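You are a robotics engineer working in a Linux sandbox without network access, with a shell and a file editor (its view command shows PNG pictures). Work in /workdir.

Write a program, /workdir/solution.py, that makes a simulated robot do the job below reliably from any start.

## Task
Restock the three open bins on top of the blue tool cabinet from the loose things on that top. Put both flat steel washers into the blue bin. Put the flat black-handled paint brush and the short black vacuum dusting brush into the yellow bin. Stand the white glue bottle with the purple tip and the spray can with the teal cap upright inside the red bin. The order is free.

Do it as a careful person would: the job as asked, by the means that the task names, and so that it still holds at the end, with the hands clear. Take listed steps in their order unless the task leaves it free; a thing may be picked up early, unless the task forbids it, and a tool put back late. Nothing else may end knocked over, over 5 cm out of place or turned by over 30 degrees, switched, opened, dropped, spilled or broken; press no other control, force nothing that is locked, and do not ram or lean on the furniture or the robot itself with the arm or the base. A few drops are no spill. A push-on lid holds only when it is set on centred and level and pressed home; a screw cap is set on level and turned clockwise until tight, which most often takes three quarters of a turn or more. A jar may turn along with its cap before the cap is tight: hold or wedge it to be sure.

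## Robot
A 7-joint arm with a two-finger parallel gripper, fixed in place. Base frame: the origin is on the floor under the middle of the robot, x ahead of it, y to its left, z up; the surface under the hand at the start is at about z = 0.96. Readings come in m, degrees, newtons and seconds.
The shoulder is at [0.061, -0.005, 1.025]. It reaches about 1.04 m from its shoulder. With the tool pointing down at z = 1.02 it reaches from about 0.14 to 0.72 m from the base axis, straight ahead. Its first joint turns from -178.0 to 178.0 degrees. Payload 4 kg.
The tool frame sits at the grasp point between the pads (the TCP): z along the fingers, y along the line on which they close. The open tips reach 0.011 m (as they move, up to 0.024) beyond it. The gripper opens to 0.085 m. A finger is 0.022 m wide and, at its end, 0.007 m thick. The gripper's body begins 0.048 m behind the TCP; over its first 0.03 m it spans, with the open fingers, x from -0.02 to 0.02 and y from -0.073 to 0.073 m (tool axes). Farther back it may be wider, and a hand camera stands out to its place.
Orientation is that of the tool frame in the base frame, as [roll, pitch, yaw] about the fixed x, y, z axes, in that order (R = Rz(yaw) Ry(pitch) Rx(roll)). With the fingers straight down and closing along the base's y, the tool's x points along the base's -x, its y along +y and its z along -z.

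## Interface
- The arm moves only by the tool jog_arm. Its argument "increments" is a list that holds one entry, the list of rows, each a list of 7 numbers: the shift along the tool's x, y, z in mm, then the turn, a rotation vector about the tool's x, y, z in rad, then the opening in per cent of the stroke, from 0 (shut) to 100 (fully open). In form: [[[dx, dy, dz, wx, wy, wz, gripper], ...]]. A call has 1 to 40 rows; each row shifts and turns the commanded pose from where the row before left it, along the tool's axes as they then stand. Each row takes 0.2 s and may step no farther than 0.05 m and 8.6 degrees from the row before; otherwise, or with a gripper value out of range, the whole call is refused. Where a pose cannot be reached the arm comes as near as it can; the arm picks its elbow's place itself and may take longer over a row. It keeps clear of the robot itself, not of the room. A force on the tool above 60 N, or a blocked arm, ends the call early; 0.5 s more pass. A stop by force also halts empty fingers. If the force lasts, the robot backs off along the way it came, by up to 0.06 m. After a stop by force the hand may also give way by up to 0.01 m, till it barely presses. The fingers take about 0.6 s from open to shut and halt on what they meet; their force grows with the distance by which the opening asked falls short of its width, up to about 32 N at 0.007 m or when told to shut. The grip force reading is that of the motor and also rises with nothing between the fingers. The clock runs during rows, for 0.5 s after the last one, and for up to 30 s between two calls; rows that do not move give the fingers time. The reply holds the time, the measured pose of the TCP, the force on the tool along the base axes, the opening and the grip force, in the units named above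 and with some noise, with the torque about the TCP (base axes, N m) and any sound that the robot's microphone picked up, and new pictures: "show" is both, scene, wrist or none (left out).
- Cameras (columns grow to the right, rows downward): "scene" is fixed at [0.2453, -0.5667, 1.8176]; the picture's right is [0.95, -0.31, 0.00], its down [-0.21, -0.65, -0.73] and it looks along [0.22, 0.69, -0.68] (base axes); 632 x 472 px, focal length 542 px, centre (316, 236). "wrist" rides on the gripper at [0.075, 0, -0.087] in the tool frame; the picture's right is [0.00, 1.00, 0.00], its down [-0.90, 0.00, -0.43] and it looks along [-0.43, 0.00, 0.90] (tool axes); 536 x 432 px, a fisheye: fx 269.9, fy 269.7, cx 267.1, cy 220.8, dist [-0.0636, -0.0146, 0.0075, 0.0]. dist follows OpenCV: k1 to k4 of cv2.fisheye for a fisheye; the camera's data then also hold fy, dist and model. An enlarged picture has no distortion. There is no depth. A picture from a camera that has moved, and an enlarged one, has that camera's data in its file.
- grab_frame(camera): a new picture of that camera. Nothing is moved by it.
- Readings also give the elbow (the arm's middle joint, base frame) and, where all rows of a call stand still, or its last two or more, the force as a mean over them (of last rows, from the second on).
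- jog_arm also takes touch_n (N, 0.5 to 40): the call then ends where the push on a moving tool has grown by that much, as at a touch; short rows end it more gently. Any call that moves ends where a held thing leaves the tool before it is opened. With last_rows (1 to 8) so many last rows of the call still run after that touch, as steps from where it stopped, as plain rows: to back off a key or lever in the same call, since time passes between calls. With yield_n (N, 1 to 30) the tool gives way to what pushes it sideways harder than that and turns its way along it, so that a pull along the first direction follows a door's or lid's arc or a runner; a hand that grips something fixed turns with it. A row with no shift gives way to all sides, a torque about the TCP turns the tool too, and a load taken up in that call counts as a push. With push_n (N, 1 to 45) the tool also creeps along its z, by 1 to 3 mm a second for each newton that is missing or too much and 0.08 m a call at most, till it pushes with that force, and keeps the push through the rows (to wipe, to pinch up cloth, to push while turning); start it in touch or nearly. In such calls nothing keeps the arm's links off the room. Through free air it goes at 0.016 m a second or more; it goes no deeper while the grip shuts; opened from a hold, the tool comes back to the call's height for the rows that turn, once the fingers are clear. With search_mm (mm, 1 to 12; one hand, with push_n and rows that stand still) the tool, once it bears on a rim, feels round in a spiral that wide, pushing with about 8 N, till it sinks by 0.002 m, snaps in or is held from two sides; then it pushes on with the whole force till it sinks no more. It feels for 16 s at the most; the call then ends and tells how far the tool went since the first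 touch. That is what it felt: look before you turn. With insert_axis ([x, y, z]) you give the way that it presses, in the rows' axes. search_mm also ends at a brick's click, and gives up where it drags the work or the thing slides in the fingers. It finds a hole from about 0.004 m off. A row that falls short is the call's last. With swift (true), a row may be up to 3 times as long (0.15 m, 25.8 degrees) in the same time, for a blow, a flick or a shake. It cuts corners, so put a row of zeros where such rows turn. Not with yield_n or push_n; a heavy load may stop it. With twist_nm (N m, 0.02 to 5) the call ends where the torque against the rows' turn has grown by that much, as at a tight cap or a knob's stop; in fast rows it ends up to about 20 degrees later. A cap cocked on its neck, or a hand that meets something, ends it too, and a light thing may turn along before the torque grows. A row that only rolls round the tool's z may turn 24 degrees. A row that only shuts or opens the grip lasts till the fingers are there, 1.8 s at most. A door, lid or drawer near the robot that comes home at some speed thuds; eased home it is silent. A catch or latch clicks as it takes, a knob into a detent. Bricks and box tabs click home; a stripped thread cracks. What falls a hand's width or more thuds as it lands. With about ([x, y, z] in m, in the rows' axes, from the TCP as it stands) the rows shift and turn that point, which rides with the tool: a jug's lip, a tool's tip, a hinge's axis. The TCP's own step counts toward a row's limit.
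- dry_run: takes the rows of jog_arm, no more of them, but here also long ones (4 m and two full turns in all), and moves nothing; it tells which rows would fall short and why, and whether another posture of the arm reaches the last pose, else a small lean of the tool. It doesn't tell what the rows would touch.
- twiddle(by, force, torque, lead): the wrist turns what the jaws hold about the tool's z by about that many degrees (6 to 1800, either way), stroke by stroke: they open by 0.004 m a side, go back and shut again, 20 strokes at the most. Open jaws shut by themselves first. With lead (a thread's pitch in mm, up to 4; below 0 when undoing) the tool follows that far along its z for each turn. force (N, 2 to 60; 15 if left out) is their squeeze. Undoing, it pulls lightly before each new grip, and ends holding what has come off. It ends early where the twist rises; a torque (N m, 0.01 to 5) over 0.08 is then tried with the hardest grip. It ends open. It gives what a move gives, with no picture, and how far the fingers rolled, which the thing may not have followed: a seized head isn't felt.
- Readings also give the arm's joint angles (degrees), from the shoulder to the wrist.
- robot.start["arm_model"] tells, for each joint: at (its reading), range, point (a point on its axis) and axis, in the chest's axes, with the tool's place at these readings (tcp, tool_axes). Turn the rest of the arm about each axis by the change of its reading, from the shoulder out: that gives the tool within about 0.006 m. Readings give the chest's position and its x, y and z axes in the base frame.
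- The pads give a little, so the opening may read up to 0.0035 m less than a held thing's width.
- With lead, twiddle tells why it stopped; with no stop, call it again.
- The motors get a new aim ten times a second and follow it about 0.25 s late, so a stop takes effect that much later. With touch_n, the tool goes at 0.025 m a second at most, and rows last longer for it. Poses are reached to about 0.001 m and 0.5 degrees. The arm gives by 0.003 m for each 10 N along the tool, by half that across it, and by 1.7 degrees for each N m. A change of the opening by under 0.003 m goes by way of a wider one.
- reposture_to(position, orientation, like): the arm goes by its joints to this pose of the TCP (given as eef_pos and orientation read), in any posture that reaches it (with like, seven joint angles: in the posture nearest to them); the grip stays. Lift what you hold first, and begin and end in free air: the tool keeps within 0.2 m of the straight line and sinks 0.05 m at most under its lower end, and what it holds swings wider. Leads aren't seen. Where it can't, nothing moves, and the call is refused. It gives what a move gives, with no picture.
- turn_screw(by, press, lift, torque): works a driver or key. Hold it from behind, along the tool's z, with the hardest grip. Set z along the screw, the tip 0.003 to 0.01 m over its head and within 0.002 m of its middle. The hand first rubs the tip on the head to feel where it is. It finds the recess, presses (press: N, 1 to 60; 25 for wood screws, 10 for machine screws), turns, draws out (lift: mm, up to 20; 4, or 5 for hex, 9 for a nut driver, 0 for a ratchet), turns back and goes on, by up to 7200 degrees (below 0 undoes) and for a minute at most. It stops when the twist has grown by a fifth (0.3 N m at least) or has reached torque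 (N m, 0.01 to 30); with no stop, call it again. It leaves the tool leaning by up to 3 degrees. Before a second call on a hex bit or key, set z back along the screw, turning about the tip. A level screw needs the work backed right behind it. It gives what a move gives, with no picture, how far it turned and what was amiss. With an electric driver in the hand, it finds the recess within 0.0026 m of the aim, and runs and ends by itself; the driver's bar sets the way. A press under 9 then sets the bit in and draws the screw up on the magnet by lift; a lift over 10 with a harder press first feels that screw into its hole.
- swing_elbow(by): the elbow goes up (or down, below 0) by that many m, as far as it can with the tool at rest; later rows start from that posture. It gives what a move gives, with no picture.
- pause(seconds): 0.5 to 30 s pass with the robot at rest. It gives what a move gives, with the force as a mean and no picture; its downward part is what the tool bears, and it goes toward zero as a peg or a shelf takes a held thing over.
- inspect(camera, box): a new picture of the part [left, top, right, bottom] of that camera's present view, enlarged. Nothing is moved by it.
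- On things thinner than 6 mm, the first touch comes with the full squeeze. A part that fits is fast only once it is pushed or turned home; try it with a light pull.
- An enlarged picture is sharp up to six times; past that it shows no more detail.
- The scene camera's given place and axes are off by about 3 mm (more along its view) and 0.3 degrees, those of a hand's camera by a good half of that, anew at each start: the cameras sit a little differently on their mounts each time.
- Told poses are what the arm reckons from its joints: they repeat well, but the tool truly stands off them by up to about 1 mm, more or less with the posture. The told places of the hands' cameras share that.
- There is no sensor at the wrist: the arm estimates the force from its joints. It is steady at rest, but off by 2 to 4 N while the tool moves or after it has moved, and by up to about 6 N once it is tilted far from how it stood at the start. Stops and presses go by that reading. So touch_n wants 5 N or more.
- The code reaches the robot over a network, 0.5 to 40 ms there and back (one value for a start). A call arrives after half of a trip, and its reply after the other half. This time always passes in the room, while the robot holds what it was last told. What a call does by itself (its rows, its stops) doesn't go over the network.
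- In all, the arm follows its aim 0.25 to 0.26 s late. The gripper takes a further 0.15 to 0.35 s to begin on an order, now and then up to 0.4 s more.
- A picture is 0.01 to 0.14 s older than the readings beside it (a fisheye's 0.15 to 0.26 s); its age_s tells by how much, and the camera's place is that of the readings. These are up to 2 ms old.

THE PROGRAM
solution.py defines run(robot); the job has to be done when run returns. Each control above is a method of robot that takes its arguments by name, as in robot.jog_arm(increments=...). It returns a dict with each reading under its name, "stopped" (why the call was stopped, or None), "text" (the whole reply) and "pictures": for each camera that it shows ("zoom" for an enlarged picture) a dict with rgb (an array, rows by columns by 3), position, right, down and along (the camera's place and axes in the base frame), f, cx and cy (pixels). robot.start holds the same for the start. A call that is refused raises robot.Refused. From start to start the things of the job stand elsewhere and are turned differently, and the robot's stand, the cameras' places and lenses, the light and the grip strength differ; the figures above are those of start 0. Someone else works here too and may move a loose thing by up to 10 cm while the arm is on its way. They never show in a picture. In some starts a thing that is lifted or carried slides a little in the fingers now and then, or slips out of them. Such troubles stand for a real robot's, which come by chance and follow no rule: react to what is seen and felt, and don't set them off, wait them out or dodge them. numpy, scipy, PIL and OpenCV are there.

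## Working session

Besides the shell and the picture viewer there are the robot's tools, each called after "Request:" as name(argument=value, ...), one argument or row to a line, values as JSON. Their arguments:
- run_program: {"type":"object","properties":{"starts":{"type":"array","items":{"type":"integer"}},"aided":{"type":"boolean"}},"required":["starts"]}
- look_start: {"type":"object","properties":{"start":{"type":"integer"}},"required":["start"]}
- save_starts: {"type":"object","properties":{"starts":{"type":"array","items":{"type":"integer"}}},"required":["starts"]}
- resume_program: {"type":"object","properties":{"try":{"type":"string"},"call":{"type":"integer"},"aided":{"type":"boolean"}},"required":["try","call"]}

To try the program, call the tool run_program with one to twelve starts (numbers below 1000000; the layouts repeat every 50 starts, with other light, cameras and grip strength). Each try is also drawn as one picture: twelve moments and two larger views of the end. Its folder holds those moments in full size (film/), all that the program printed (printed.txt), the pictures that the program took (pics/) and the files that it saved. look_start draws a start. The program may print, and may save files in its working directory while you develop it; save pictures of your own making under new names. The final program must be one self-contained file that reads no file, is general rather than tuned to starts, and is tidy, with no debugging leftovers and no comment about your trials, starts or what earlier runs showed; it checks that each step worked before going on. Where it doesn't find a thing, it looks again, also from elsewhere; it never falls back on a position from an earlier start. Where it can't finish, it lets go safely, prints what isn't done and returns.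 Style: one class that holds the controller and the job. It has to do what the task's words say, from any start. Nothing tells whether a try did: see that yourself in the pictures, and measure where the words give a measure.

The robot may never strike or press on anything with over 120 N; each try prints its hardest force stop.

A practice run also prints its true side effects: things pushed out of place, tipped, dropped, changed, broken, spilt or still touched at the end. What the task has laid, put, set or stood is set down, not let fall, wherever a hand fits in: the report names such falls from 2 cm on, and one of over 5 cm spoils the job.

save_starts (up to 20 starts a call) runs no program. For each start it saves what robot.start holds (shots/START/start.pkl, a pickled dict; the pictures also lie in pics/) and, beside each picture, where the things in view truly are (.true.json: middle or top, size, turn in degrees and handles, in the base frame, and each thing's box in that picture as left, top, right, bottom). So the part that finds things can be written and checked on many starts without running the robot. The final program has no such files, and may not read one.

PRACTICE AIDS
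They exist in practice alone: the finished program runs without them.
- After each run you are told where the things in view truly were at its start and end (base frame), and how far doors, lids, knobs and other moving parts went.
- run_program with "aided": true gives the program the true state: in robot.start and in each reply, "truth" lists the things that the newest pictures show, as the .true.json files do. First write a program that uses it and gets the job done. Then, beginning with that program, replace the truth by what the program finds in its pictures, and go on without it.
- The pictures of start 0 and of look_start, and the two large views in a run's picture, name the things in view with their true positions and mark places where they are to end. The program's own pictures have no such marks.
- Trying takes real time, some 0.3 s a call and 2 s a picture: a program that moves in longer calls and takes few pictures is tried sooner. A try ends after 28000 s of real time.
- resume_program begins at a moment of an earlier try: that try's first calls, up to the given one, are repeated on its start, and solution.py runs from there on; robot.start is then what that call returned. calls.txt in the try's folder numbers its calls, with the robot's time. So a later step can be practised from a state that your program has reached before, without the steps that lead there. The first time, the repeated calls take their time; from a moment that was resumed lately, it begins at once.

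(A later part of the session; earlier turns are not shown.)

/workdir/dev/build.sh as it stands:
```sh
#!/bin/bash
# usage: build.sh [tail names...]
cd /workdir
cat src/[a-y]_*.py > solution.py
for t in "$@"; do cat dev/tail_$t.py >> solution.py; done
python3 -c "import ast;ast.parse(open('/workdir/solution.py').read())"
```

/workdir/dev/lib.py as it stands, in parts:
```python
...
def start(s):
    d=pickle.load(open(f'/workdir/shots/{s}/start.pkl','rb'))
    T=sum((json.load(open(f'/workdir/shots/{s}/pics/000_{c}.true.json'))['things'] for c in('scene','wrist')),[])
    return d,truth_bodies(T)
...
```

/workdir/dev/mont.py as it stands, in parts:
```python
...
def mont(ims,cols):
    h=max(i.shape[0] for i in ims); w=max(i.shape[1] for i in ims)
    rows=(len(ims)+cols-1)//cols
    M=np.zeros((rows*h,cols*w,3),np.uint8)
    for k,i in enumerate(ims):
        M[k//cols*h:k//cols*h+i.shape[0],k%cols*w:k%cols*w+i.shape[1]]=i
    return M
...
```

Request:
run_program(
  starts=[2000,2001,2002,2003,2004,2005,2006,2007,2008,2009,2010,2011],
)

```text
start 2000: the program ran to its end; ended at 334 s after 197 calls; force stops 0; side effects: none; picture: runs/048_start2000/film.png
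truly, at the start (base frame, m): washer middle [0.362, -0.086, 0.961], turned -111.0 degrees; parts bin middle [0.657, 0.03, 1.022], turned -90.0 degrees; washer middle [0.409, 0.181, 0.961], turned -120.0 degrees; black-handled paint brush middle [0.531, 0.15, 0.966], turned -90.0 degrees; parts bin middle [0.657, 0.25, 1.022], turned -90.0 degrees; black dusting brush attachment middle [0.458, 0.252, 0.979], turned -87.0 degrees; glue bottle middle [0.452, 0.069, 1.047], turned -167.0 degrees; parts bin top [0.602, -0.152, 0.964], turned -96.0 degrees; contact cleaner can middle [0.419, -0.082, 1.041], turned 170.0 degrees; lid middle [0.419, -0.082, 1.113], turned 170.0 degrees; parts bin middle [0.602, -0.152, 1.022], turned -96.0 degrees
truly, at the end (base frame, m): washer middle [0.688, 0.016, 0.965], turned -145.0 degrees; parts bin middle [0.657, 0.03, 1.022], turned -90.0 degrees; washer middle [0.606, 0.027, 0.965], turned -63.0 degrees; black-handled paint brush middle [0.653, 0.247, 0.97], turned -90.0 degrees; parts bin middle [0.657, 0.25, 1.022], turned -90.0 degrees; black dusting brush attachment middle [0.658, 0.266, 0.995], turned -43.0 degrees; glue bottle middle [0.548, -0.131, 1.051], turned -163.0 degrees; parts bin top [0.602, -0.152, 0.964], turned -96.0 degrees; contact cleaner can middle [0.647, -0.16, 1.045], turned 132.0 degrees; lid middle [0.647, -0.16, 1.117], turned 132.0 degrees; parts bin middle [0.602, -0.152, 1.022], turned -96.0 degrees; top tool cabinet drawer middle [0.458, 0.03, 0.841], slid to 0.0 (shut 0.0, open 0.375)
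truly, parts that move: top tool cabinet drawer slides from 0 (shut) to 375 (open) mm: 0 at the start, 0 to 0 on the way, 0 at the end; second tool cabinet drawer slides from 0 (shut) to 375 (open) mm: 0 at the start, 0 to 0 on the way, 0 at the end

start 2001: the program ran to its end; ended at 331 s after 197 calls; force stops 0; side effects: none; picture: runs/048_start2001/film.png
truly, at the start (base frame, m): washer middle [0.566, 0.051, 0.961], turned 118.0 degrees; parts bin middle [0.757, 0.03, 1.022], turned -90.0 degrees; washer middle [0.485, 0.165, 0.961], turned -14.0 degrees; black-handled paint brush middle [0.631, 0.15, 0.966], turned -90.0 degrees; parts bin middle [0.757, 0.25, 1.022], turned -90.0 degrees; black dusting brush attachment middle [0.558, 0.252, 0.979], turned -87.0 degrees; glue bottle middle [0.478, -0.154, 1.047], turned -37.0 degrees; parts bin top [0.757, -0.19, 0.964], turned -90.0 degrees; contact cleaner can middle [0.543, -0.252, 1.041], turned -59.0 degrees; lid middle [0.543, -0.252, 1.113], turned -59.0 degrees
truly, at the end (base frame, m): washer middle [0.788, 0.014, 0.965], turned 25.0 degrees; parts bin middle [0.757, 0.03, 1.022], turned -90.0 degrees; washer middle [0.732, 0.038, 0.965], turned -4.0 degrees; black-handled paint brush middle [0.757, 0.261, 0.97], turned -69.0 degrees; parts bin middle [0.757, 0.25, 1.022], turned -90.0 degrees; black dusting brush attachment middle [0.754, 0.251, 0.994], turned -49.0 degrees; glue bottle middle [0.705, -0.172, 1.051], turned -47.0 degrees; parts bin top [0.757, -0.19, 0.964], turned -90.0 degrees; contact cleaner can middle [0.806, -0.191, 1.045], turned -81.0 degrees; lid middle [0.806, -0.191, 1.117], turned -81.0 degrees; top tool cabinet drawer middle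 [0.558, 0.03, 0.841], slid to 0.0 (shut 0.0, open 0.375); parts bin middle [0.757, -0.19, 1.022], turned -90.0 degrees
truly, parts that move: top tool cabinet drawer slides from 0 (shut) to 375 (open) mm: 0 at the start, 0 to 0 on the way, 0 at the end; second tool cabinet drawer slides from 0 (shut) to 375 (open) mm: 0 at the start, 0 to 0 on the way, 0 at the end; third tool cabinet drawer slides from 0 (shut) to 375 (open) mm: 0 at the start, 0 to 0 on the way, 0 at the end

start 2002: the program ran to its end; ended at 611 s after 392 calls; force stops 0; side effects: washer was dropped, not set down; washer was let fall 14 cm into its place; picture: runs/048_start2002/film.png
truly, at the start (base frame, m): washer middle [0.392, 0.013, 0.961], turned -95.0 degrees; parts bin middle [0.657, 0.08, 1.022], turned -90.0 degrees; washer middle [0.476, 0.031, 0.961], turned 61.0 degrees; black-handled paint brush middle [0.531, 0.2, 0.966], turned -90.0 degrees; parts bin middle [0.657, 0.3, 1.022], turned -90.0 degrees; black dusting brush attachment middle [0.458, 0.302, 0.979], turned -87.0 degrees; glue bottle middle [0.408, -0.113, 1.047], turned -65.0 degrees; parts bin top [0.657, -0.14, 0.964], turned -90.0 degrees; contact cleaner can middle [0.466, -0.204, 1.041], turned 171.0 degrees; lid middle [0.466, -0.204, 1.113], turned 171.0 degrees; top tool cabinet drawer middle [0.458, 0.08, 0.841], slid to 0.0 (shut 0.0, open 0.375)
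truly, at the end (base frame, m): washer middle [0.686, 0.046, 0.965], turned 148.0 degrees; parts bin middle [0.657, 0.08, 1.022], turned -90.0 degrees; washer middle [0.628, 0.023, 0.965], turned -143.0 degrees; black-handled paint brush middle [0.647, 0.301, 0.97], turned -90.0 degrees; parts bin middle [0.657, 0.3, 1.022], turned -90.0 degrees; black dusting brush attachment middle [0.626, 0.321, 0.991], turned -61.0 degrees; glue bottle middle [0.601, -0.129, 1.051], turned 153.0 degrees; parts bin top [0.657, -0.14, 0.964], turned -90.0 degrees; contact cleaner can middle [0.702, -0.137, 1.045], turned 130.0 degrees; lid middle [0.702, -0.137, 1.117], turned 130.0 degrees; toothbrush middle [0.655, 0.258, 0.972], turned 0.0 degrees; top tool cabinet drawer middle [0.458, 0.08, 0.841], slid to 0.0 (shut 0.0, open 0.375); parts bin middle [0.657, -0.14, 1.022], turned -90.0 degrees
truly, parts that move: top tool cabinet drawer slides from 0 (shut) to 375 (open) mm: 0 at the start, 0 to 0 on the way, 0 at the end; second tool cabinet drawer slides from 0 (shut) to 375 (open) mm: 0 at the start, 0 to 0 on the way, 0 at the end
Looking again: the glue bottle slipped out of the fingers.
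Looking again: the glue bottle slipped out of the fingers.
Looking again: the washer slipped out of the fingers.
Looking again: the hand has no room for the washer.

start 2003: the program ran to its end; ended at 460 s after 309 calls; force stops 0; side effects: none; picture: runs/048_start2003/film.png
truly, at the start (base frame, m): washer middle [0.571, -0.008, 0.961], turned -129.0 degrees; parts bin middle [0.757, 0.08, 1.022], turned -90.0 degrees; washer middle [0.469, 0.083, 0.961], turned 88.0 degrees; black-handled paint brush middle [0.631, 0.2, 0.966], turned -90.0 degrees; parts bin middle [0.757, 0.3, 1.022], turned -90.0 degrees; black dusting brush attachment middle [0.558, 0.302, 0.979], turned -87.0 degrees; glue bottle middle [0.503, -0.012, 1.047], turned 139.0 degrees; contact cleaner can middle [0.52, -0.146, 1.041], turned -5.0 degrees; lid middle [0.52, -0.146, 1.113], turned -5.0 degrees
truly, at the end (base frame, m): washer middle [0.789, 0.066, 0.965], turned -144.0 degrees; parts bin middle [0.757, 0.08, 1.022], turned -90.0 degrees; washer middle [0.71, 0.076, 0.965], turned 122.0 degrees; black-handled paint brush middle [0.744, 0.298, 0.97], turned -90.0 degrees; parts bin middle [0.757, 0.3, 1.022], turned -90.0 degrees; black dusting brush attachment middle [0.796, 0.319, 0.996], turned -56.0 degrees; glue bottle middle [0.656, -0.159, 1.051], turned 105.0 degrees; contact cleaner can middle [0.758, -0.178, 1.045], turned -41.0 degrees; lid middle [0.758, -0.178, 1.117], turned -41.0 degrees; parts bin middle [0.706, -0.174, 1.022], turned 91.0 degrees; top tool cabinet drawer middle [0.558, 0.08, 0.841], slid to 0.0 (shut 0.0, open 0.375); toothbrush middle [0.755, 0.258, 0.972], turned 0.0 degrees
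truly, parts that move: top tool cabinet drawer slides from 0 (shut) to 375 (open) mm: 0 at the start, 0 to 0 on the way, 0 at the end; second tool cabinet drawer slides from 0 (shut) to 375 (open) mm: 0 at the start, 0 to 0 on the way, 0 at the end; third tool cabinet drawer slides from 0 (shut) to 375 (open) mm: 0 at the start, 0 to 0 on the way, 0 at the end
Looking again: the paint brush slipped out of the fingers.
Looking again: the washer slipped out of the fingers.

start 2004: the program ran to its end; ended at 1527 s after 868 calls; force stops 0; side effects: contact cleaner tipped; contact cleaner/cap on the floor; contact cleaner/cap was pushed out of place; contact cleaner/cap came off; contact cleaner was dropped, not set down; picture: runs/048_start2004/film.png
truly, at the start (base frame, m): washer middle [0.631, -0.08, 0.961], turned 148.0 degrees; parts bin middle [0.707, 0.03, 1.022], turned -90.0 degrees; washer middle [0.407, -0.076, 0.961], turned -70.0 degrees; black-handled paint brush middle [0.581, 0.15, 0.966], turned -90.0 degrees; parts bin middle [0.707, 0.25, 1.022], turned -90.0 degrees; black dusting brush attachment middle [0.508, 0.252, 0.979], turned -87.0 degrees; glue bottle middle [0.513, -0.102, 1.047], turned 66.0 degrees; parts bin top [0.715, -0.217, 0.964], turned 94.0 degrees; contact cleaner can middle [0.442, -0.217, 1.041], turned 21.0 degrees; lid middle [0.442, -0.217, 1.113], turned 21.0 degrees
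truly, at the end (base frame, m): washer middle [0.734, 0.04, 0.965], turned 93.0 degrees; parts bin middle [0.707, 0.03, 1.022], turned -90.0 degrees; washer middle [0.659, 0.034, 0.965], turned -24.0 degrees; black-handled paint brush middle [0.697, 0.249, 0.97], turned -90.0 degrees; parts bin middle [0.707, 0.25, 1.022], turned -90.0 degrees; black dusting brush attachment middle [0.685, 0.269, 0.994], turned -53.0 degrees; glue bottle middle [0.755, -0.199, 1.051], turned 127.0 degrees; parts bin top [0.715, -0.217, 0.964], turned 94.0 degrees; contact cleaner can middle [0.399, -0.05, 1.003], turned -40.0 degrees; toothbrush middle [0.705, 0.208, 0.972], turned 0.0 degrees; top tool cabinet drawer middle [0.508, 0.03, 0.841], slid to 0.0 (shut 0.0, open 0.375)
truly, parts that move: top tool cabinet drawer slides from 0 (shut) to 375 (open) mm: 0 at the start, 0 to 0 on the way, 0 at the end; second tool cabinet drawer slides from 0 (shut) to 375 (open) mm: 0 at the start, 0 to 0 on the way, 0 at the end
Looking again: the spray can slipped out of the fingers.
Looking again: the spray can is not where it was.
Looking again: the spray can is not where it was.
Looking again: the fingers do not get round the spray can.
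Looking again: the washer slipped out of the fingers.
Looking again: the washer slipped out of the fingers.
Looking again: a spray can is not to be seen.
Looking again: a spray can is not to be seen.
Not done: 1 spray can for the red bin.

start 2005: the program ran to its end; ended at 428 s after 292 calls; force stops 0; side effects: none; picture: runs/048_start2005/film.png
truly, at the start (base frame, m): washer middle [0.439, 0.191, 0.961], turned -174.0 degrees; parts bin middle [0.707, 0.03, 1.022], turned -90.0 degrees; washer middle [0.519, -0.03, 0.961], turned -153.0 degrees; black-handled paint brush middle [0.581, 0.15, 0.966], turned -90.0 degrees; parts bin middle [0.707, 0.25, 1.022], turned -90.0 degrees; black dusting brush attachment middle [0.508, 0.252, 0.979], turned -87.0 degrees; glue bottle middle [0.441, 0.127, 1.047], turned -54.0 degrees; contact cleaner can middle [0.439, -0.249, 1.041], turned 84.0 degrees; lid middle [0.439, -0.249, 1.113], turned 84.0 degrees
truly, at the end (base frame, m): washer middle [0.657, 0.036, 0.965], turned -129.0 degrees; parts bin middle [0.707, 0.03, 1.022], turned -90.0 degrees; washer middle [0.731, 0.059, 0.965], turned 87.0 degrees; black-handled paint brush middle [0.692, 0.265, 0.97], turned -72.0 degrees; parts bin middle [0.707, 0.25, 1.022], turned -90.0 degrees; black dusting brush attachment middle [0.736, 0.251, 0.989], turned -67.0 degrees; glue bottle middle [0.597, -0.156, 1.051], turned -114.0 degrees; contact cleaner can middle [0.696, -0.185, 1.045], turned 81.0 degrees; lid middle [0.696, -0.185, 1.117], turned 81.0 degrees; parts bin middle [0.645, -0.181, 1.022], turned 79.0 degrees; toothbrush middle [0.705, 0.208, 0.972], turned 0.0 degrees; top tool cabinet drawer middle [0.508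, 0.03, 0.841], slid to 0.0 (shut 0.0, open 0.375)
truly, parts that move: top tool cabinet drawer slides from 0 (shut) to 375 (open) mm: 0 at the start, 0 to 0 on the way, 0 at the end
Looking again: the washer slipped out of the fingers.
Looking again: the washer slipped out of the fingers.

start 2006: the program ran to its end; ended at 342 s after 203 calls; force stops 0; side effects: none; picture: runs/048_start2006/film.png
truly, at the start (base frame, m): washer middle [0.459, 0.054, 0.961], turned 140.0 degrees; parts bin middle [0.707, -0.02, 1.022], turned -90.0 degrees; washer middle [0.419, -0.039, 0.961], turned -95.0 degrees; black-handled paint brush middle [0.581, 0.1, 0.966], turned -90.0 degrees; parts bin middle [0.707, 0.2, 1.022], turned -90.0 degrees; black dusting brush attachment middle [0.508, 0.202, 0.979], turned -87.0 degrees; glue bottle middle [0.538, -0.103, 1.047], turned -45.0 degrees; parts bin top [0.716, -0.2, 0.964], turned -89.0 degrees; contact cleaner can middle [0.433, -0.288, 1.041], turned 146.0 degrees; lid middle [0.433, -0.288, 1.113], turned 146.0 degrees
truly, at the end (base frame, m): washer middle [0.736, -0.007, 0.965], turned 83.0 degrees; parts bin middle [0.707, -0.02, 1.022], turned -90.0 degrees; washer middle [0.653, -0.014, 0.965], turned -71.0 degrees; black-handled paint brush middle [0.69, 0.201, 0.97], turned -93.0 degrees; parts bin middle [0.707, 0.2, 1.022], turned -90.0 degrees; black dusting brush attachment middle [0.746, 0.23, 0.99], turned -75.0 degrees; glue bottle middle [0.664, -0.185, 1.051], turned -94.0 degrees; contact cleaner can middle [0.763, -0.192, 1.045], turned 140.0 degrees; lid middle [0.763, -0.192, 1.117], turned 140.0 degrees; toothbrush middle [0.705, 0.158, 0.972], turned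 0.0 degrees; parts bin middle [0.716, -0.2, 1.022], turned -89.0 degrees; top tool cabinet drawer middle [0.508, -0.02, 0.841], slid to 0.0 (shut 0.0, open 0.375)
truly, parts that move: top tool cabinet drawer slides from 0 (shut) to 375 (open) mm: 0 at the start, 0 to 0 on the way, 0 at the end; second tool cabinet drawer slides from 0 (shut) to 375 (open) mm: 0 at the start, 0 to 0 on the way, 0 at the end; third tool cabinet drawer slides from 0 (shut) to 375 (open) mm: 0 at the start, 0 to 0 on the way, 0 at the end

start 2007: the program ran to its end; ended at 489 s after 340 calls; force stops 0; side effects: washer was dropped, not set down; washer was let fall 13 cm into its place; picture: runs/048_start2007/film.png
truly, at the start (base frame, m): washer middle [0.456, -0.007, 0.961], turned 87.0 degrees; parts bin middle [0.707, 0.03, 1.022], turned -90.0 degrees; washer middle [0.445, 0.074, 0.961], turned -116.0 degrees; black-handled paint brush middle [0.487, 0.139, 0.966], turned 90.0 degrees; parts bin middle [0.707, 0.25, 1.022], turned -90.0 degrees; black dusting brush attachment middle [0.508, 0.252, 0.979], turned -87.0 degrees; glue bottle middle [0.432, -0.076, 1.047], turned -164.0 degrees; contact cleaner can middle [0.455, -0.194, 1.041], turned -163.0 degrees; lid middle [0.455, -0.194, 1.113], turned -163.0 degrees
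truly, at the end (base frame, m): washer middle [0.676, 0.064, 0.965], turned -95.0 degrees; parts bin middle [0.713, 0.032, 1.022], turned -90.0 degrees; washer middle [0.737, -0.005, 0.965], turned 121.0 degrees; black-handled paint brush middle [0.708, 0.249, 0.97], turned 90.0 degrees; parts bin middle [0.707, 0.25, 1.022], turned -90.0 degrees; black dusting brush attachment middle [0.693, 0.276, 0.99], turned -77.0 degrees; glue bottle middle [0.599, -0.142, 1.051], turned 169.0 degrees; contact cleaner can middle [0.698, -0.149, 1.045], turned -149.0 degrees; lid middle [0.698, -0.149, 1.117], turned -149.0 degrees; parts bin middle [0.65, -0.155, 1.022], turned 95.0 degrees; top tool cabinet drawer middle [0.508, 0.03, 0.841], slid to 0.0 (shut 0.0, open 0.375)
truly, parts that move: top tool cabinet drawer slides from 0 (shut) to 375 (open) mm: 0 at the start, 0 to 0 on the way, 0 at the end; second tool cabinet drawer slides from 0 (shut) to 375 (open) mm: 0 at the start, 0 to 0 on the way, 0 at the end; third tool cabinet drawer slides from 0 (shut) to 375 (open) mm: 0 at the start, 0 to 0 on the way, 0 at the end
Looking again: the washer slipped out of the fingers.
Looking again: the washer slipped out of the fingers.
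Looking again: the washer slipped out of the fingers.

start 2008: the program ran to its end; ended at 348 s after 199 calls; force stops 0; side effects: none; picture: runs/048_start2008/film.png
truly, at the start (base frame, m): washer middle [0.459, 0.259, 0.961], turned -134.0 degrees; parts bin middle [0.757, 0.03, 1.022], turned -90.0 degrees; washer middle [0.586, -0.237, 0.961], turned -3.0 degrees; black-handled paint brush middle [0.546, 0.082, 0.966], turned -145.0 degrees; parts bin middle [0.757, 0.25, 1.022], turned -90.0 degrees; black dusting brush attachment middle [0.558, 0.252, 0.979], turned -87.0 degrees; glue bottle middle [0.555, -0.123, 1.047], turned -86.0 degrees; contact cleaner can middle [0.511, -0.208, 1.041], turned -91.0 degrees; lid middle [0.511, -0.208, 1.113], turned -91.0 degrees
truly, at the end (base frame, m): washer middle [0.731, 0.042, 0.965], turned 110.0 degrees; parts bin middle [0.757, 0.03, 1.022], turned -90.0 degrees; washer middle [0.783, 0.0, 0.965], turned 72.0 degrees; black-handled paint brush middle [0.741, 0.249, 0.97], turned -89.0 degrees; parts bin middle [0.757, 0.25, 1.022], turned -90.0 degrees; black dusting brush attachment middle [0.742, 0.267, 0.994], turned -65.0 degrees; glue bottle middle [0.701, -0.176, 1.051], turned -92.0 degrees; contact cleaner can middle [0.803, -0.194, 1.045], turned -85.0 degrees; lid middle [0.803, -0.194, 1.117], turned -85.0 degrees; top tool cabinet drawer middle [0.558, 0.03, 0.841], slid to 0.0 (shut 0.0, open 0.375); parts bin middle [0.757, -0.19, 1.022], turned -90.0 degrees
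truly, parts that move: top tool cabinet drawer slides from 0 (shut) to 375 (open) mm: 0 at the start, 0 to 0 on the way, 0 at the end

start 2009: the program ran to its end; ended at 381 s after 241 calls; force stops 0; side effects: none; picture: runs/048_start2009/film.png
truly, at the start (base frame, m): washer middle [0.406, 0.038, 0.961], turned -50.0 degrees; parts bin middle [0.657, 0.03, 1.022], turned -90.0 degrees; washer middle [0.371, -0.024, 0.961], turned 80.0 degrees; black-handled paint brush middle [0.456, 0.038, 0.966], turned -173.0 degrees; parts bin middle [0.657, 0.25, 1.022], turned -90.0 degrees; black dusting brush attachment middle [0.458, 0.252, 0.979], turned -87.0 degrees; glue bottle middle [0.457, -0.136, 1.047], turned -180.0 degrees; parts bin top [0.657, -0.19, 0.964], turned -90.0 degrees; contact cleaner can middle [0.382, -0.224, 1.041], turned -93.0 degrees; lid middle [0.382, -0.224, 1.113], turned -93.0 degrees; top tool cabinet drawer middle [0.458, 0.03, 0.841], slid to 0.0 (shut 0.0, open 0.375)
truly, at the end (base frame, m): washer middle [0.613, 0.038, 0.965], turned -78.0 degrees; parts bin middle [0.658, 0.031, 1.022], turned -90.0 degrees; washer middle [0.684, 0.001, 0.965], turned 1.0 degrees; black-handled paint brush middle [0.647, 0.263, 0.97], turned -69.0 degrees; parts bin middle [0.657, 0.25, 1.022], turned -90.0 degrees; black dusting brush attachment middle [0.69, 0.265, 0.99], turned -112.0 degrees; glue bottle middle [0.61, -0.173, 1.051], turned -149.0 degrees; parts bin top [0.657, -0.19, 0.964], turned -90.0 degrees; contact cleaner can middle [0.703, -0.194, 1.045], turned -130.0 degrees; lid middle [0.703, -0.194, 1.117], turned -130.0 degrees; top tool cabinet drawer middle [0.458, 0.03, 0.841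], slid to 0.0 (shut 0.0, open 0.375); parts bin middle [0.657, -0.19, 1.022], turned -90.0 degrees
truly, parts that move: top tool cabinet drawer slides from 0 (shut) to 375 (open) mm: 0 at the start, 0 to 0 on the way, 0 at the end; second tool cabinet drawer slides from 0 (shut) to 375 (open) mm: 0 at the start, 0 to 0 on the way, 0 at the end; third tool cabinet drawer slides from 0 (shut) to 375 (open) mm: 0 at the start, 0 to 0 on the way, 0 at the end
Looking again: the washer slipped out of the fingers.

start 2010: the program ran to its end; ended at 356 s after 209 calls; force stops 0; side effects: none; picture: runs/048_start2010/film.png
truly, at the start (base frame, m): washer middle [0.413, 0.052, 0.961], turned 107.0 degrees; parts bin middle [0.707, 0.03, 1.022], turned -90.0 degrees; washer middle [0.45, -0.153, 0.961], turned -118.0 degrees; black-handled paint brush middle [0.581, 0.15, 0.966], turned -90.0 degrees; parts bin middle [0.707, 0.25, 1.022], turned -90.0 degrees; black dusting brush attachment middle [0.508, 0.252, 0.979], turned -87.0 degrees; glue bottle middle [0.456, -0.063, 1.047], turned 148.0 degrees; parts bin top [0.676, -0.178, 0.964], turned -96.0 degrees; contact cleaner can middle [0.49, -0.254, 1.041], turned 62.0 degrees; lid middle [0.49, -0.254, 1.113], turned 62.0 degrees; parts bin middle [0.676, -0.178, 1.022], turned -96.0 degrees
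truly, at the end (base frame, m): washer middle [0.664, 0.017, 0.965], turned 70.0 degrees; parts bin middle [0.707, 0.03, 1.022], turned -90.0 degrees; washer middle [0.739, 0.015, 0.965], turned -142.0 degrees; black-handled paint brush middle [0.686, 0.259, 0.97], turned -68.0 degrees; parts bin middle [0.707, 0.25, 1.022], turned -90.0 degrees; black dusting brush attachment middle [0.744, 0.248, 0.99], turned -61.0 degrees; glue bottle middle [0.623, -0.159, 1.051], turned 153.0 degrees; contact cleaner can middle [0.722, -0.182, 1.045], turned 33.0 degrees; lid middle [0.722, -0.182, 1.117], turned 33.0 degrees; parts bin middle [0.676, -0.178, 1.022], turned -96.0 degrees; top tool cabinet drawer middle [0.508, 0.03, 0.841], slid to 0.0 (shut 0.0, open 0.375)
truly, parts that move: top tool cabinet drawer slides from 0 (shut) to 375 (open) mm: 0 at the start, 0 to 0 on the way, 0 at the end; second tool cabinet drawer slides from 0 (shut) to 375 (open) mm: 0 at the start, 0 to 0 on the way, 0 at the end

start 2011: the program ran to its end; ended at 367 s after 221 calls; force stops 0; side effects: none; picture: runs/048_start2011/film.png
truly, at the start (base frame, m): washer middle [0.547, 0.251, 0.961], turned 37.0 degrees; parts bin middle [0.707, 0.08, 1.022], turned -90.0 degrees; washer middle [0.468, 0.15, 0.961], turned 21.0 degrees; black-handled paint brush middle [0.581, 0.2, 0.966], turned -90.0 degrees; parts bin middle [0.707, 0.3, 1.022], turned -90.0 degrees; black dusting brush attachment middle [0.508, 0.302, 0.979], turned -87.0 degrees; glue bottle middle [0.429, 0.049, 1.047], turned 35.0 degrees; contact cleaner can middle [0.432, -0.218, 1.041], turned 112.0 degrees; lid middle [0.432, -0.218, 1.113], turned 112.0 degrees; parts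 bin middle [0.657, -0.158, 1.022], turned 85.0 degrees
truly, at the end (base frame, m): washer middle [0.736, 0.091, 0.965], turned -13.0 degrees; parts bin middle [0.707, 0.08, 1.022], turned -90.0 degrees; washer middle [0.649, 0.092, 0.965], turned 38.0 degrees; black-handled paint brush middle [0.717, 0.297, 0.97], turned -93.0 degrees; parts bin middle [0.707, 0.3, 1.022], turned -90.0 degrees; black dusting brush attachment middle [0.747, 0.32, 0.99], turned -63.0 degrees; glue bottle middle [0.607, -0.138, 1.051], turned -31.0 degrees; parts bin top [0.657, -0.158, 0.964], turned 85.0 degrees; contact cleaner can middle [0.704, -0.159, 1.045], turned 117.0 degrees; lid middle [0.704, -0.159, 1.117], turned 117.0 degrees; parts bin middle [0.657, -0.158, 1.022], turned 85.0 degrees; toothbrush middle [0.705, 0.258, 0.972], turned 0.0 degrees; top tool cabinet drawer middle [0.508, 0.08, 0.841], slid to 0.0 (shut 0.0, open 0.375)
truly, parts that move: top tool cabinet drawer slides from 0 (shut) to 375 (open) mm: 0 at the start, 0 to 0 on the way, 0 at the end; second tool cabinet drawer slides from 0 (shut) to 375 (open) mm: 0 at the start, 0 to 0 on the way, 0 at the end; third tool cabinet drawer slides from 0 (shut) to 375 (open) mm: 0 at the start, 0 to 0 on the way, 0 at the end
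```

```bash
cd /workdir; ls runs/048_start2004 runs/048_start2004/film; ls runs/048_start2004/pics | wc -l; sed -n 30,75p runs/048_start2004/calls.txt | cut -c1-220
```

```text
runs/048_start2004:
calls.txt
film
film.png
pics
printed.txt
solution.py

runs/048_start2004/film:
00_0s.png
01_349s.png
02_546s.png
03_691s.png
04_841s.png
05_954s.png
06_1089s.png
07_1229s.png
08_1334s.png
09_1409s.png
10_1454s.png
11_1527s.png
980
30 40.1 s grab_frame
31 40.2 s inspect
32 43.9 s jog_arm
33 43.9 s grab_frame
34 43.9 s grab_frame
35 50.0 s jog_arm
36 50.0 s grab_frame
37 50.0 s grab_frame
38 53.5 s jog_arm
39 53.5 s grab_frame
40 53.5 s grab_frame
41 55.0 s jog_arm
42 57.0 s jog_arm
43 58.9 s jog_arm
44 58.9 s grab_frame
45 61.7 s jog_arm
46 64.4 s jog_arm
47 66.3 s jog_arm
48 66.3 s grab_frame
49 66.3 s inspect
50 67.9 s jog_arm
51 67.9 s grab_frame
52 67.9 s inspect
53 69.5 s jog_arm
54 69.5 s grab_frame
55 69.5 s inspect
56 71.0 s jog_arm
57 71.0 s grab_frame
58 71.1 s inspect
59 72.6 s jog_arm
60 72.6 s grab_frame
61 72.6 s inspect
62 72.7 s grab_frame
63 86.9 s jog_arm
64 86.9 s grab_frame
65 86.9 s grab_frame
66 87.0 s inspect
67 89.8 s jog_arm
68 89.8 s grab_frame
69 89.9 s grab_frame
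70 89.9 s inspect
71 92.5 s jog_arm
72 92.5 s grab_frame
73 92.6 s grab_frame
74 92.6 s inspect
75 94.1 s jog_arm
```

View /workdir/runs/048_start2004/film.png

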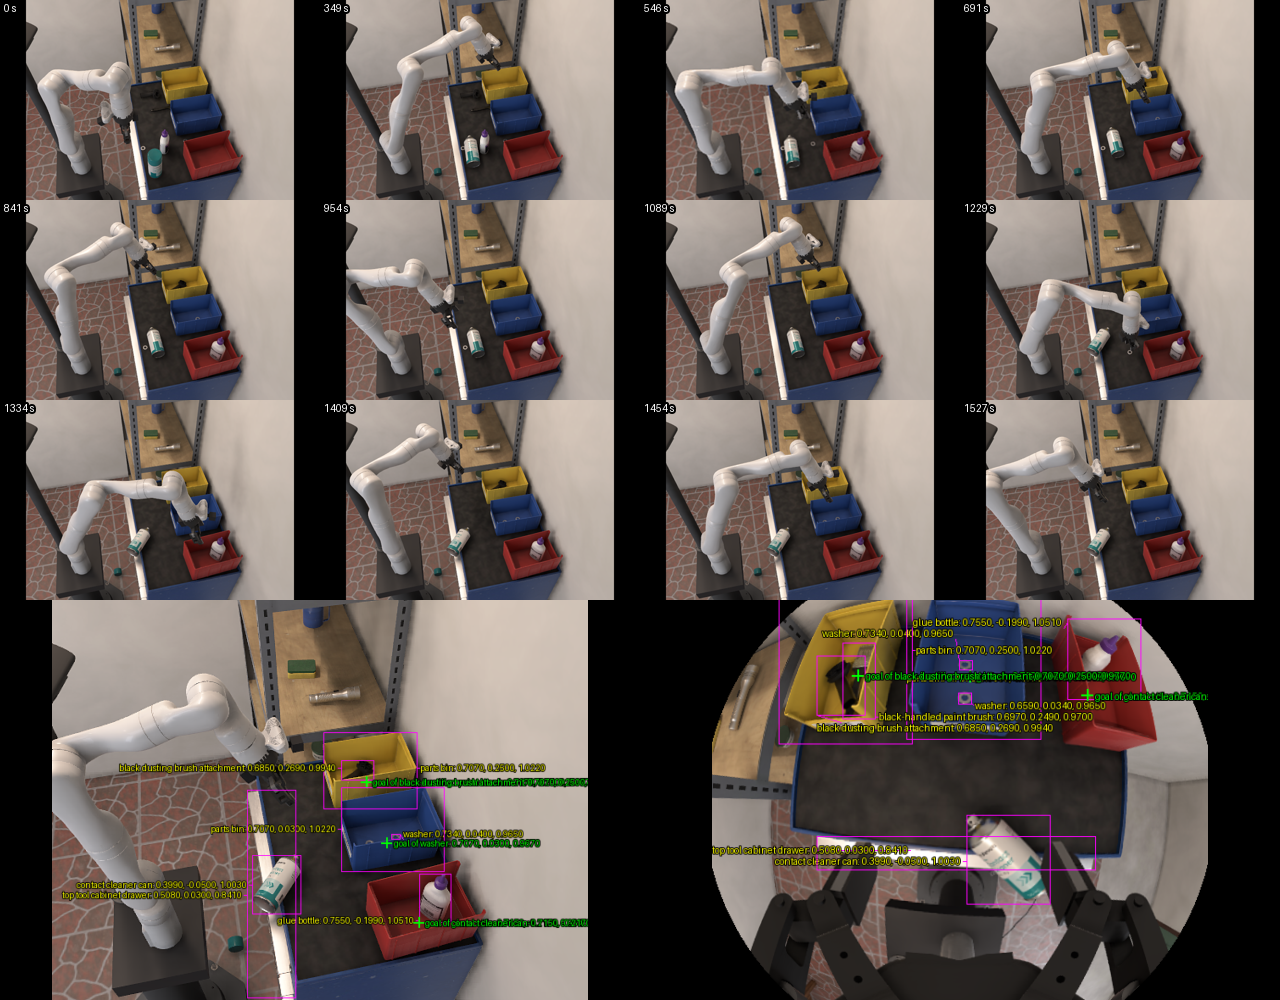

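```bash
cd /workdir; dev/build.sh log
```

```text
(no output)
```

Request:
run_program(
  starts=[2002,2007,2004],
  aided=true,
)

```text
start 2002: the program ran to its end; ended at 429 s after 331 calls; force stops 0; side effects: none; picture: runs/049_start2002/film.png
truly, at the start (base frame, m): washer middle [0.392, 0.013, 0.961], turned -95.0 degrees; parts bin middle [0.657, 0.08, 1.022], turned -90.0 degrees; washer middle [0.476, 0.031, 0.961], turned 61.0 degrees; black-handled paint brush middle [0.531, 0.2, 0.966], turned -90.0 degrees; parts bin middle [0.657, 0.3, 1.022], turned -90.0 degrees; black dusting brush attachment middle [0.458, 0.302, 0.979], turned -87.0 degrees; glue bottle middle [0.408, -0.113, 1.047], turned -65.0 degrees; parts bin top [0.657, -0.14, 0.964], turned -90.0 degrees; contact cleaner can middle [0.466, -0.204, 1.041], turned 171.0 degrees; lid middle [0.466, -0.204, 1.113], turned 171.0 degrees; top tool cabinet drawer middle [0.458, 0.08, 0.841], slid to 0.0 (shut 0.0, open 0.375)
truly, at the end (base frame, m): washer middle [0.612, 0.084, 0.965], turned -109.0 degrees; parts bin middle [0.657, 0.08, 1.022], turned -90.0 degrees; washer middle [0.686, 0.069, 0.965], turned 68.0 degrees; black-handled paint brush middle [0.652, 0.307, 0.97], turned -88.0 degrees; parts bin middle [0.657, 0.3, 1.022], turned -90.0 degrees; black dusting brush attachment middle [0.624, 0.325, 0.991], turned -69.0 degrees; glue bottle middle [0.6, -0.127, 1.051], turned -62.0 degrees; parts bin top [0.657, -0.14, 0.964], turned -90.0 degrees; contact cleaner can middle [0.702, -0.141, 1.045], turned 117.0 degrees; lid middle [0.702, -0.141, 1.117], turned 117.0 degrees; top tool cabinet drawer middle [0.458, 0.08, 0.841],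 slid to 0.0 (shut 0.0, open 0.375); parts bin middle [0.657, -0.14, 1.022], turned -90.0 degrees
truly, parts that move: top tool cabinet drawer slides from 0 (shut) to 375 (open) mm: 0 at the start, 0 to 0 on the way, 0 at the end; second tool cabinet drawer slides from 0 (shut) to 375 (open) mm: 0 at the start, 0 to 0 on the way, 0 at the end
Looking again: the spray can slid in the fingers.
Looking again: the glue bottle slipped out of the fingers.
Looking again: the paint brush slipped out of the fingers.
Looking again: the hand has no room for the paint brush.

start 2007: the program ran to its end; ended at 553 s after 375 calls; force stops 0; side effects: none; picture: runs/049_start2007/film.png
truly, at the start (base frame, m): washer middle [0.456, -0.007, 0.961], turned 87.0 degrees; parts bin middle [0.707, 0.03, 1.022], turned -90.0 degrees; washer middle [0.445, 0.074, 0.961], turned -116.0 degrees; black-handled paint brush middle [0.487, 0.139, 0.966], turned 90.0 degrees; parts bin middle [0.707, 0.25, 1.022], turned -90.0 degrees; black dusting brush attachment middle [0.508, 0.252, 0.979], turned -87.0 degrees; glue bottle middle [0.432, -0.076, 1.047], turned -164.0 degrees; contact cleaner can middle [0.455, -0.194, 1.041], turned -163.0 degrees; lid middle [0.455, -0.194, 1.113], turned -163.0 degrees
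truly, at the end (base frame, m): washer middle [0.666, 0.019, 0.965], turned -81.0 degrees; parts bin middle [0.707, 0.03, 1.022], turned -90.0 degrees; washer middle [0.733, 0.033, 0.965], turned -134.0 degrees; black-handled paint brush middle [0.715, 0.25, 0.97], turned 90.0 degrees; parts bin middle [0.707, 0.25, 1.022], turned -90.0 degrees; black dusting brush attachment middle [0.741, 0.267, 0.99], turned -62.0 degrees; glue bottle middle [0.6, -0.143, 1.051], turned 146.0 degrees; parts bin top [0.65, -0.155, 0.964], turned 95.0 degrees; contact cleaner can middle [0.7, -0.153, 1.045], turned 179.0 degrees; lid middle [0.7, -0.153, 1.117], turned 179.0 degrees; parts bin middle [0.65, -0.155, 1.022], turned 95.0 degrees; top tool cabinet drawer middle [0.508, 0.03, 0.841], slid to 0.0 (shut 0.0, open 0.375)
truly, parts that move: top tool cabinet drawer slides from 0 (shut) to 375 (open) mm: 0 at the start, 0 to 0 on the way, 0 at the end; second tool cabinet drawer slides from 0 (shut) to 375 (open) mm: 0 at the start, 0 to 0 on the way, 0 at the end; third tool cabinet drawer slides from 0 (shut) to 375 (open) mm: 0 at the start, 0 to 0 on the way, 0 at the end
Looking again: the spray can slid in the fingers.
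Looking again: the spray can slid in the fingers.
Looking again: the paint brush slipped out of the fingers.

start 2004: the program ran to its end; ended at 364 s after 217 calls; force stops 0; side effects: none; picture: runs/049_start2004/film.png
truly, at the start (base frame, m): washer middle [0.631, -0.08, 0.961], turned 148.0 degrees; parts bin middle [0.707, 0.03, 1.022], turned -90.0 degrees; washer middle [0.407, -0.076, 0.961], turned -70.0 degrees; black-handled paint brush middle [0.581, 0.15, 0.966], turned -90.0 degrees; parts bin middle [0.707, 0.25, 1.022], turned -90.0 degrees; black dusting brush attachment middle [0.508, 0.252, 0.979], turned -87.0 degrees; glue bottle middle [0.513, -0.102, 1.047], turned 66.0 degrees; parts bin top [0.715, -0.217, 0.964], turned 94.0 degrees; contact cleaner can middle [0.442, -0.217, 1.041], turned 21.0 degrees; lid middle [0.442, -0.217, 1.113], turned 21.0 degrees
truly, at the end (base frame, m): washer middle [0.737, 0.057, 0.965], turned 131.0 degrees; parts bin middle [0.708, 0.03, 1.022], turned -90.0 degrees; washer middle [0.667, 0.03, 0.965], turned -10.0 degrees; black-handled paint brush middle [0.706, 0.26, 0.97], turned -67.0 degrees; parts bin middle [0.707, 0.25, 1.022], turned -90.0 degrees; black dusting brush attachment middle [0.681, 0.27, 0.987], turned -64.0 degrees; glue bottle middle [0.66, -0.205, 1.051], turned 35.0 degrees; parts bin top [0.715, -0.217, 0.964], turned 94.0 degrees; contact cleaner can middle [0.759, -0.217, 1.045], turned 60.0 degrees; lid middle [0.759, -0.217, 1.117], turned 60.0 degrees; top tool cabinet drawer middle [0.508, 0.03, 0.841], slid to 0.0 (shut 0.0, open 0.375)
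truly, parts that move: top tool cabinet drawer slides from 0 (shut) to 375 (open) mm: 0 at the start, 0 to 0 on the way, 0 at the end; second tool cabinet drawer slides from 0 (shut) to 375 (open) mm: 0 at the start, 0 to 0 on the way, 0 at the end
```

```bash
cd /workdir; python3 dev/ev.py '049_*'; ls runs/048_start2004/pics | grep png | sed -n 22,45p | tr '\n' ' '; cat dev/mont.py
```

```text
== 049_start2002 grip 36: #43 can slid [-24, 0, 11] tilt 0>0 d70 w65; #116 glue slid [-7, -2, 24] tilt 0>5 d92 w21; #117 glue slid [-1, 1, 6] tilt 5>2 d289 w13; #119 glue fell [4, 1, -78] tilt 7>3 d95 w85; #191 paint fell [-4, -10, -147] tilt 4>0 d77 w0; #273 dust moved [-7, 5, -4] tilt 113>104 d152 w38
== 049_start2004 grip 39: 
== 049_start2007 grip 36: #43 can slid [-23, 0, 21] tilt 0>0 d72 w65; #89 can slid [-18, 1, 16] tilt 0>0 d70 w66; #187 paint moved [95, -1, 3] tilt 0>3 d30 w36; #231 heard: thud; #231 paint fell [38, 0, -30] tilt 0>0 d226 w0; #313 paint slid [5, 3, -22] tilt 0>0 d34 w28
032_wrist.png 033_scene.png 034_zoom.png 036_wrist.png 037_scene.png 040_wrist.png 041_scene.png 043_wrist.png 044_scene.png 049_wrist.png 054_wrist.png 055_zoom.png 057_wrist.png 058_zoom.png 061_wrist.png 062_zoom.png 064_wrist.png 065_zoom.png 067_wrist.png 068_zoom.png 069_scene.png 072_wrist.png 073_scene.png 074_zoom.png import pickle,cv2,numpy as np
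def mont(ims,cols):
    h=max(i.shape[0] for i in ims); w=max(i.shape[1] for i in ims)
    rows=(len(ims)+cols-1)//cols
    M=np.zeros((rows*h,cols*w,3),np.uint8)
    for k,i in enumerate(ims):
        M[k//cols*h:k//cols*h+i.shape[0],k%cols*w:k%cols*w+i.shape[1]]=i
    return M
if __name__=='__main__':
  for cam in('scene','wrist'):
    for b in range(0,50,9):
        ims=[]
        for s in range(b,min(50,b+9)):
            d=pickle.load(open(f'shots/{s}/start.pkl','rb'))
            im=d['pictures'][cam]['rgb'][:,:,::-1].copy()
            cv2.putText(im,str(s),(5,25),0,0.9,(0,0,255),2)
            ims.append(im)
        cv2.imwrite(f'dev/m_{cam}_{b}.png',mont(ims,3))
```

```bash
cd /workdir; python3 - <<'EOF'
import sys; sys.path.insert(0,'dev')
from mont import *
ims=[cv2.resize(cv2.imread(f'runs/048_start2004/pics/{n}.png'),(500,390)) for n in ('043_wrist','044_scene','049_wrist','054_wrist','057_wrist','069_scene')]
cv2.imwrite('dev/v.png',mont(ims,3))
EOF
grep -E '^#(3[5-9]|4[0-9]|5[0-5]) ' runs/049_start2004/notes.txt | cut -c1-230
```

```text
#35 jog_arm 8  t 40.2 [0.4036, -0.185, 1.1208] [180.0, -48.6, -39.4] F [1.2, 0.0, 4.2] w 0.0851 0.1 q [-22, -18, -6, 126, 33, 30, -46]  
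#36 grab_frame {'camera': 'wrist'}
#37 grab_frame {'camera': 'scene'}
#38 jog_arm 14 {'touch_n': 8} t 43.7 [0.4382, -0.2136, 1.0864] [180.0, -48.6, -39.4] F [1.7, -0.2, 1.2] w 0.0851 0.1 q [-32, -9, -11, 127, 40, 19, -53]  
#39 grab_frame {'camera': 'wrist'}
#40 grab_frame {'camera': 'scene'}
#41 jog_arm 3 {'touch_n': 8} t 45.1 [0.4381, -0.2134, 1.0815] [180.0, -48.6, -39.4] F [1.6, -0.8, 3.2] w 0.0851 0.0 q [-33, -9, -12, 128, 42, 18, -55]  
#42 jog_arm 3  t 47.1 [0.4377, -0.2134, 1.0818] [-179.9, -48.7, -39.6] F [1.3, -0.4, 2.2] w 0.0657 38.5 q [-33, -9, -12, 128, 42, 18, -55]  
#43 jog_arm 7  t 49.0 [0.4376, -0.2132, 1.1115] [-179.7, -49.0, -39.7] F [2.6, -0.2, -1.4] w 0.0657 39.1 q [-28, -11, -8, 124, 34, 24, -45]  
#44 grab_frame {'camera': 'wrist'}
#45 jog_arm 20  t 53.9 [0.7545, -0.217, 1.229] [-179.9, -48.4, -0.3] F [2.0, -0.7, -1.6] w 0.0657 38.6 q [-26, 28, -1, 55, -23, 54, 31]  
#46 grab_frame {'camera': 'wrist'}
#47 grab_frame {'camera': 'scene'}
#48 jog_arm 26 {'touch_n': 8} t 59.7 [0.753, -0.2177, 1.1085] [-179.9, -48.4, -0.4] F [0.5, 1.1, -0.6] w 0.0657 38.6 q [-29, 30, -6, 75, -28, 34, 42]  
#49 jog_arm 23 {'touch_n': 6} t 64.1 [0.7538, -0.2174, 1.0856] [-179.9, -48.5, -0.4] F [0.9, -0.2, 0.5] w 0.0657 39.1 q [-30, 31, -8, 78, -29, 30, 45] stopped in row 19: the force on the tool changed by as much as was asked; the c
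#50 jog_arm 3  t 65.2 [0.7539, -0.2174, 1.0856] [-179.9, -48.5, -0.3] F [1.0, -0.4, -0.3] w 0.0657 38.8 q [-30, 31, -8, 78, -29, 30, 44]  
#51 jog_arm 7 {'touch_n': 6} t 66.9 [0.7536, -0.2172, 1.0856] [-179.9, -48.5, -0.3] F [1.6, -0.5, -0.4] w 0.0657 38.5 q [-30, 30, -8, 78, -29, 30, 45] stopped in row 6: the force on the tool changed by as much as was asked; the co
#52 jog_arm 3  t 68.4 [0.7536, -0.2172, 1.0856] [-179.9, -48.5, -0.3] F [1.3, 0.2, 1.1] w 0.0795 0.0 q [-30, 31, -8, 78, -29, 30, 44]  
#53 jog_arm 15  t 71.9 [0.7535, -0.2176, 1.2298] [-179.9, -48.5, -0.3] F [2.7, -0.9, 2.2] w 0.0795 0.0 q [-26, 28, -1, 55, -22, 54, 31]  
#54 jog_arm 7  t 73.8 [0.6634, -0.1982, 1.2193] [179.8, -25.3, -18.3] F [0.9, 0.0, 1.3] w 0.0795 0.0 q [-14, 30, 10, 40, -6, 85, 3]  
#55 jog_arm 3  t 75.3 [0.6633, -0.1982, 1.2193] [179.8, -25.3, -18.3] F [0.8, 0.5, 1.3] w 0.0851 0.0 q [-14, 30, 10, 40, -6, 85, 3]  
```

View /workdir/dev/v.png

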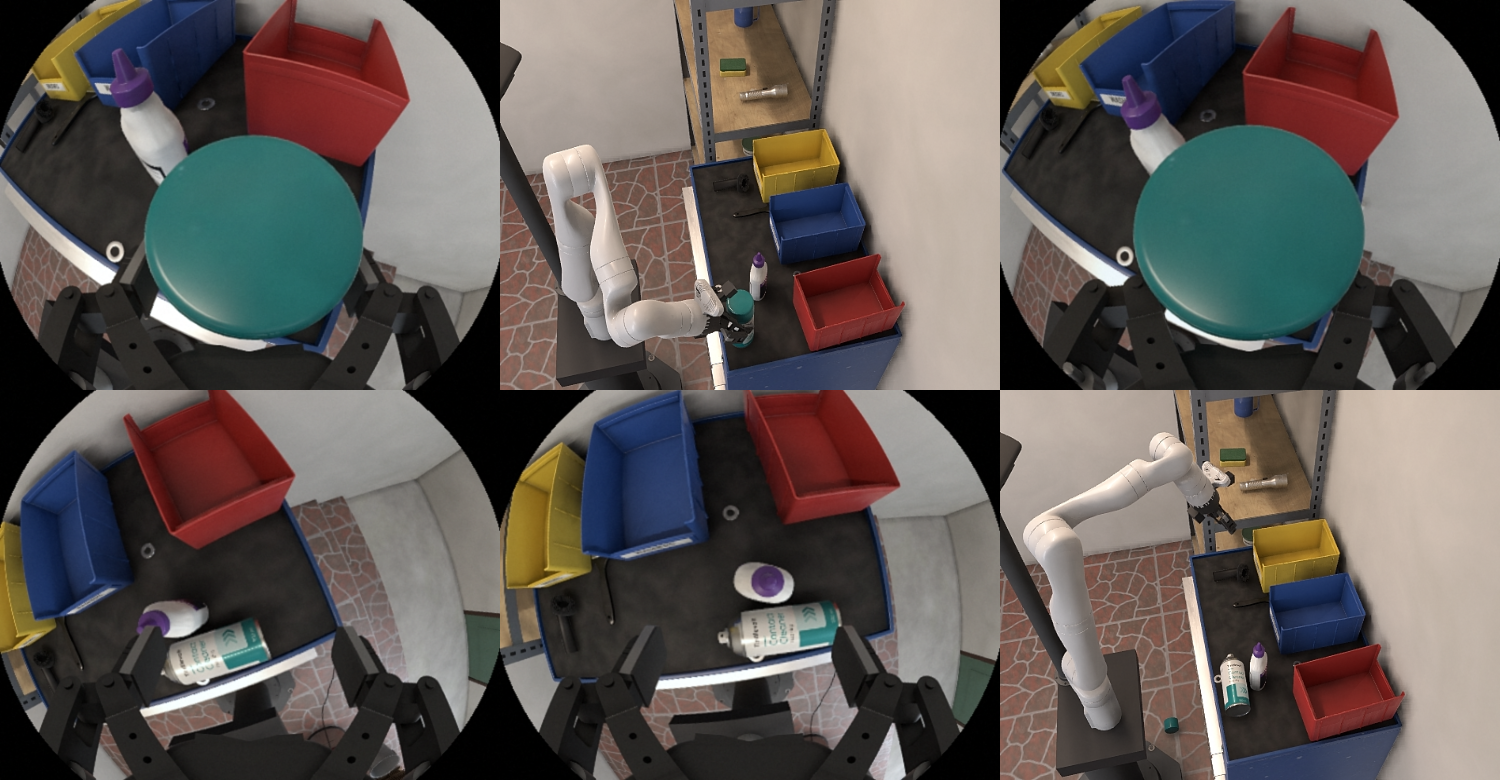

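```bash
cd /workdir; cat > dev/probe.py <<'EOF'
def run(robot):
    print(robot.start["text"][:900])
    for cam in ("wrist", "scene"):
        r = robot.grab_frame(camera=cam)
        print([(t["name"], t.get("centre"), t.get("tilt")) for t in r.get("truth") or [] if any(w in t["name"] for w in ("can", "lid", "washer"))])
EOF
cp dev/probe.py solution.py
```

```text
(no output)
```

Request:
resume_program(
  try="048_start2004",
  call=45,
  aided=true,
)

```text
start 2004: the program ran to its end; ended at 62 s after 2 calls; force stops 0; side effects: contact cleaner tipped; contact cleaner/cap on the floor; contact cleaner/cap was pushed out of place; contact cleaner/cap came off; contact cleaner was dropped, not set down; picture: runs/050_start2004/film.png
truly, at the start (base frame, m): washer middle [0.631, -0.08, 0.961], turned 148.0 degrees; parts bin middle [0.707, 0.03, 1.022], turned -90.0 degrees; washer middle [0.407, -0.076, 0.961], turned -70.0 degrees; black-handled paint brush middle [0.581, 0.15, 0.966], turned -90.0 degrees; parts bin middle [0.707, 0.25, 1.022], turned -90.0 degrees; black dusting brush attachment middle [0.508, 0.252, 0.979], turned -87.0 degrees; glue bottle middle [0.513, -0.102, 1.047], turned 66.0 degrees; parts bin top [0.715, -0.217, 0.964], turned 94.0 degrees; contact cleaner can middle [0.442, -0.217, 1.041], turned 21.0 degrees; lid middle [0.442, -0.217, 1.113], turned 21.0 degrees
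truly, at the end (base frame, m): washer middle [0.631, -0.08, 0.961], turned 148.0 degrees; parts bin middle [0.707, 0.03, 1.022], turned -90.0 degrees; black-handled paint brush middle [0.581, 0.15, 0.966], turned -90.0 degrees; parts bin middle [0.707, 0.25, 1.022], turned -90.0 degrees; black dusting brush attachment middle [0.508, 0.252, 0.979], turned -87.0 degrees; glue bottle middle [0.513, -0.102, 1.047], turned 66.0 degrees; parts bin top [0.715, -0.217, 0.964], turned 94.0 degrees; contact cleaner can middle [0.444, -0.112, 0.993], turned -4.0 degrees; parts bin middle [0.715, -0.217, 1.022], turned 94.0 degrees
truly, parts that move: top tool cabinet drawer slides from 0 (shut) to 375 (open) mm: 0 at the start, 0 to 0 on the way, 0 at the end
clock: 61.7
eef_pos: [0.4856, -0.217, 1.2506]
orientation: [-179.9, -47.9, 18.3]
force: [1.6, -0.6, 0.7]
wrist_torque: [0.05, 0.17, 0.28]
gripper_width: 0.0
finger_force: 27.8
joint angles: [-13.1, 6.4, 48.0, 82.8, -51.8, 83.9, 80.5]
elbow: [0.1081, -0.019, 1.442]
joints allow a turn about the tool's z of: [260.0, -90.0]
chest position: [0.0004, 0.0, 1.0247]
chest axes: [[1.0, 0.0, -0.0001], [0.0, 1.0, 0.0], [0.0001, 0.0, 1.0]]
heard: pop, thud
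stopped in row 9: the held thing left the tool; the commanded pose is now the measured one
[('washer', [0.631, -0.08, 0.961], 0), ('washer', [0.407, -0.076, 0.961], 0), ('contact cleaner can', [0.444, -0.112, 0.993], 90)]
[('washer', [0.631, -0.08, 0.961], 0), ('contact cleaner can', [0.444, -0.112, 0.993], 90)]
```

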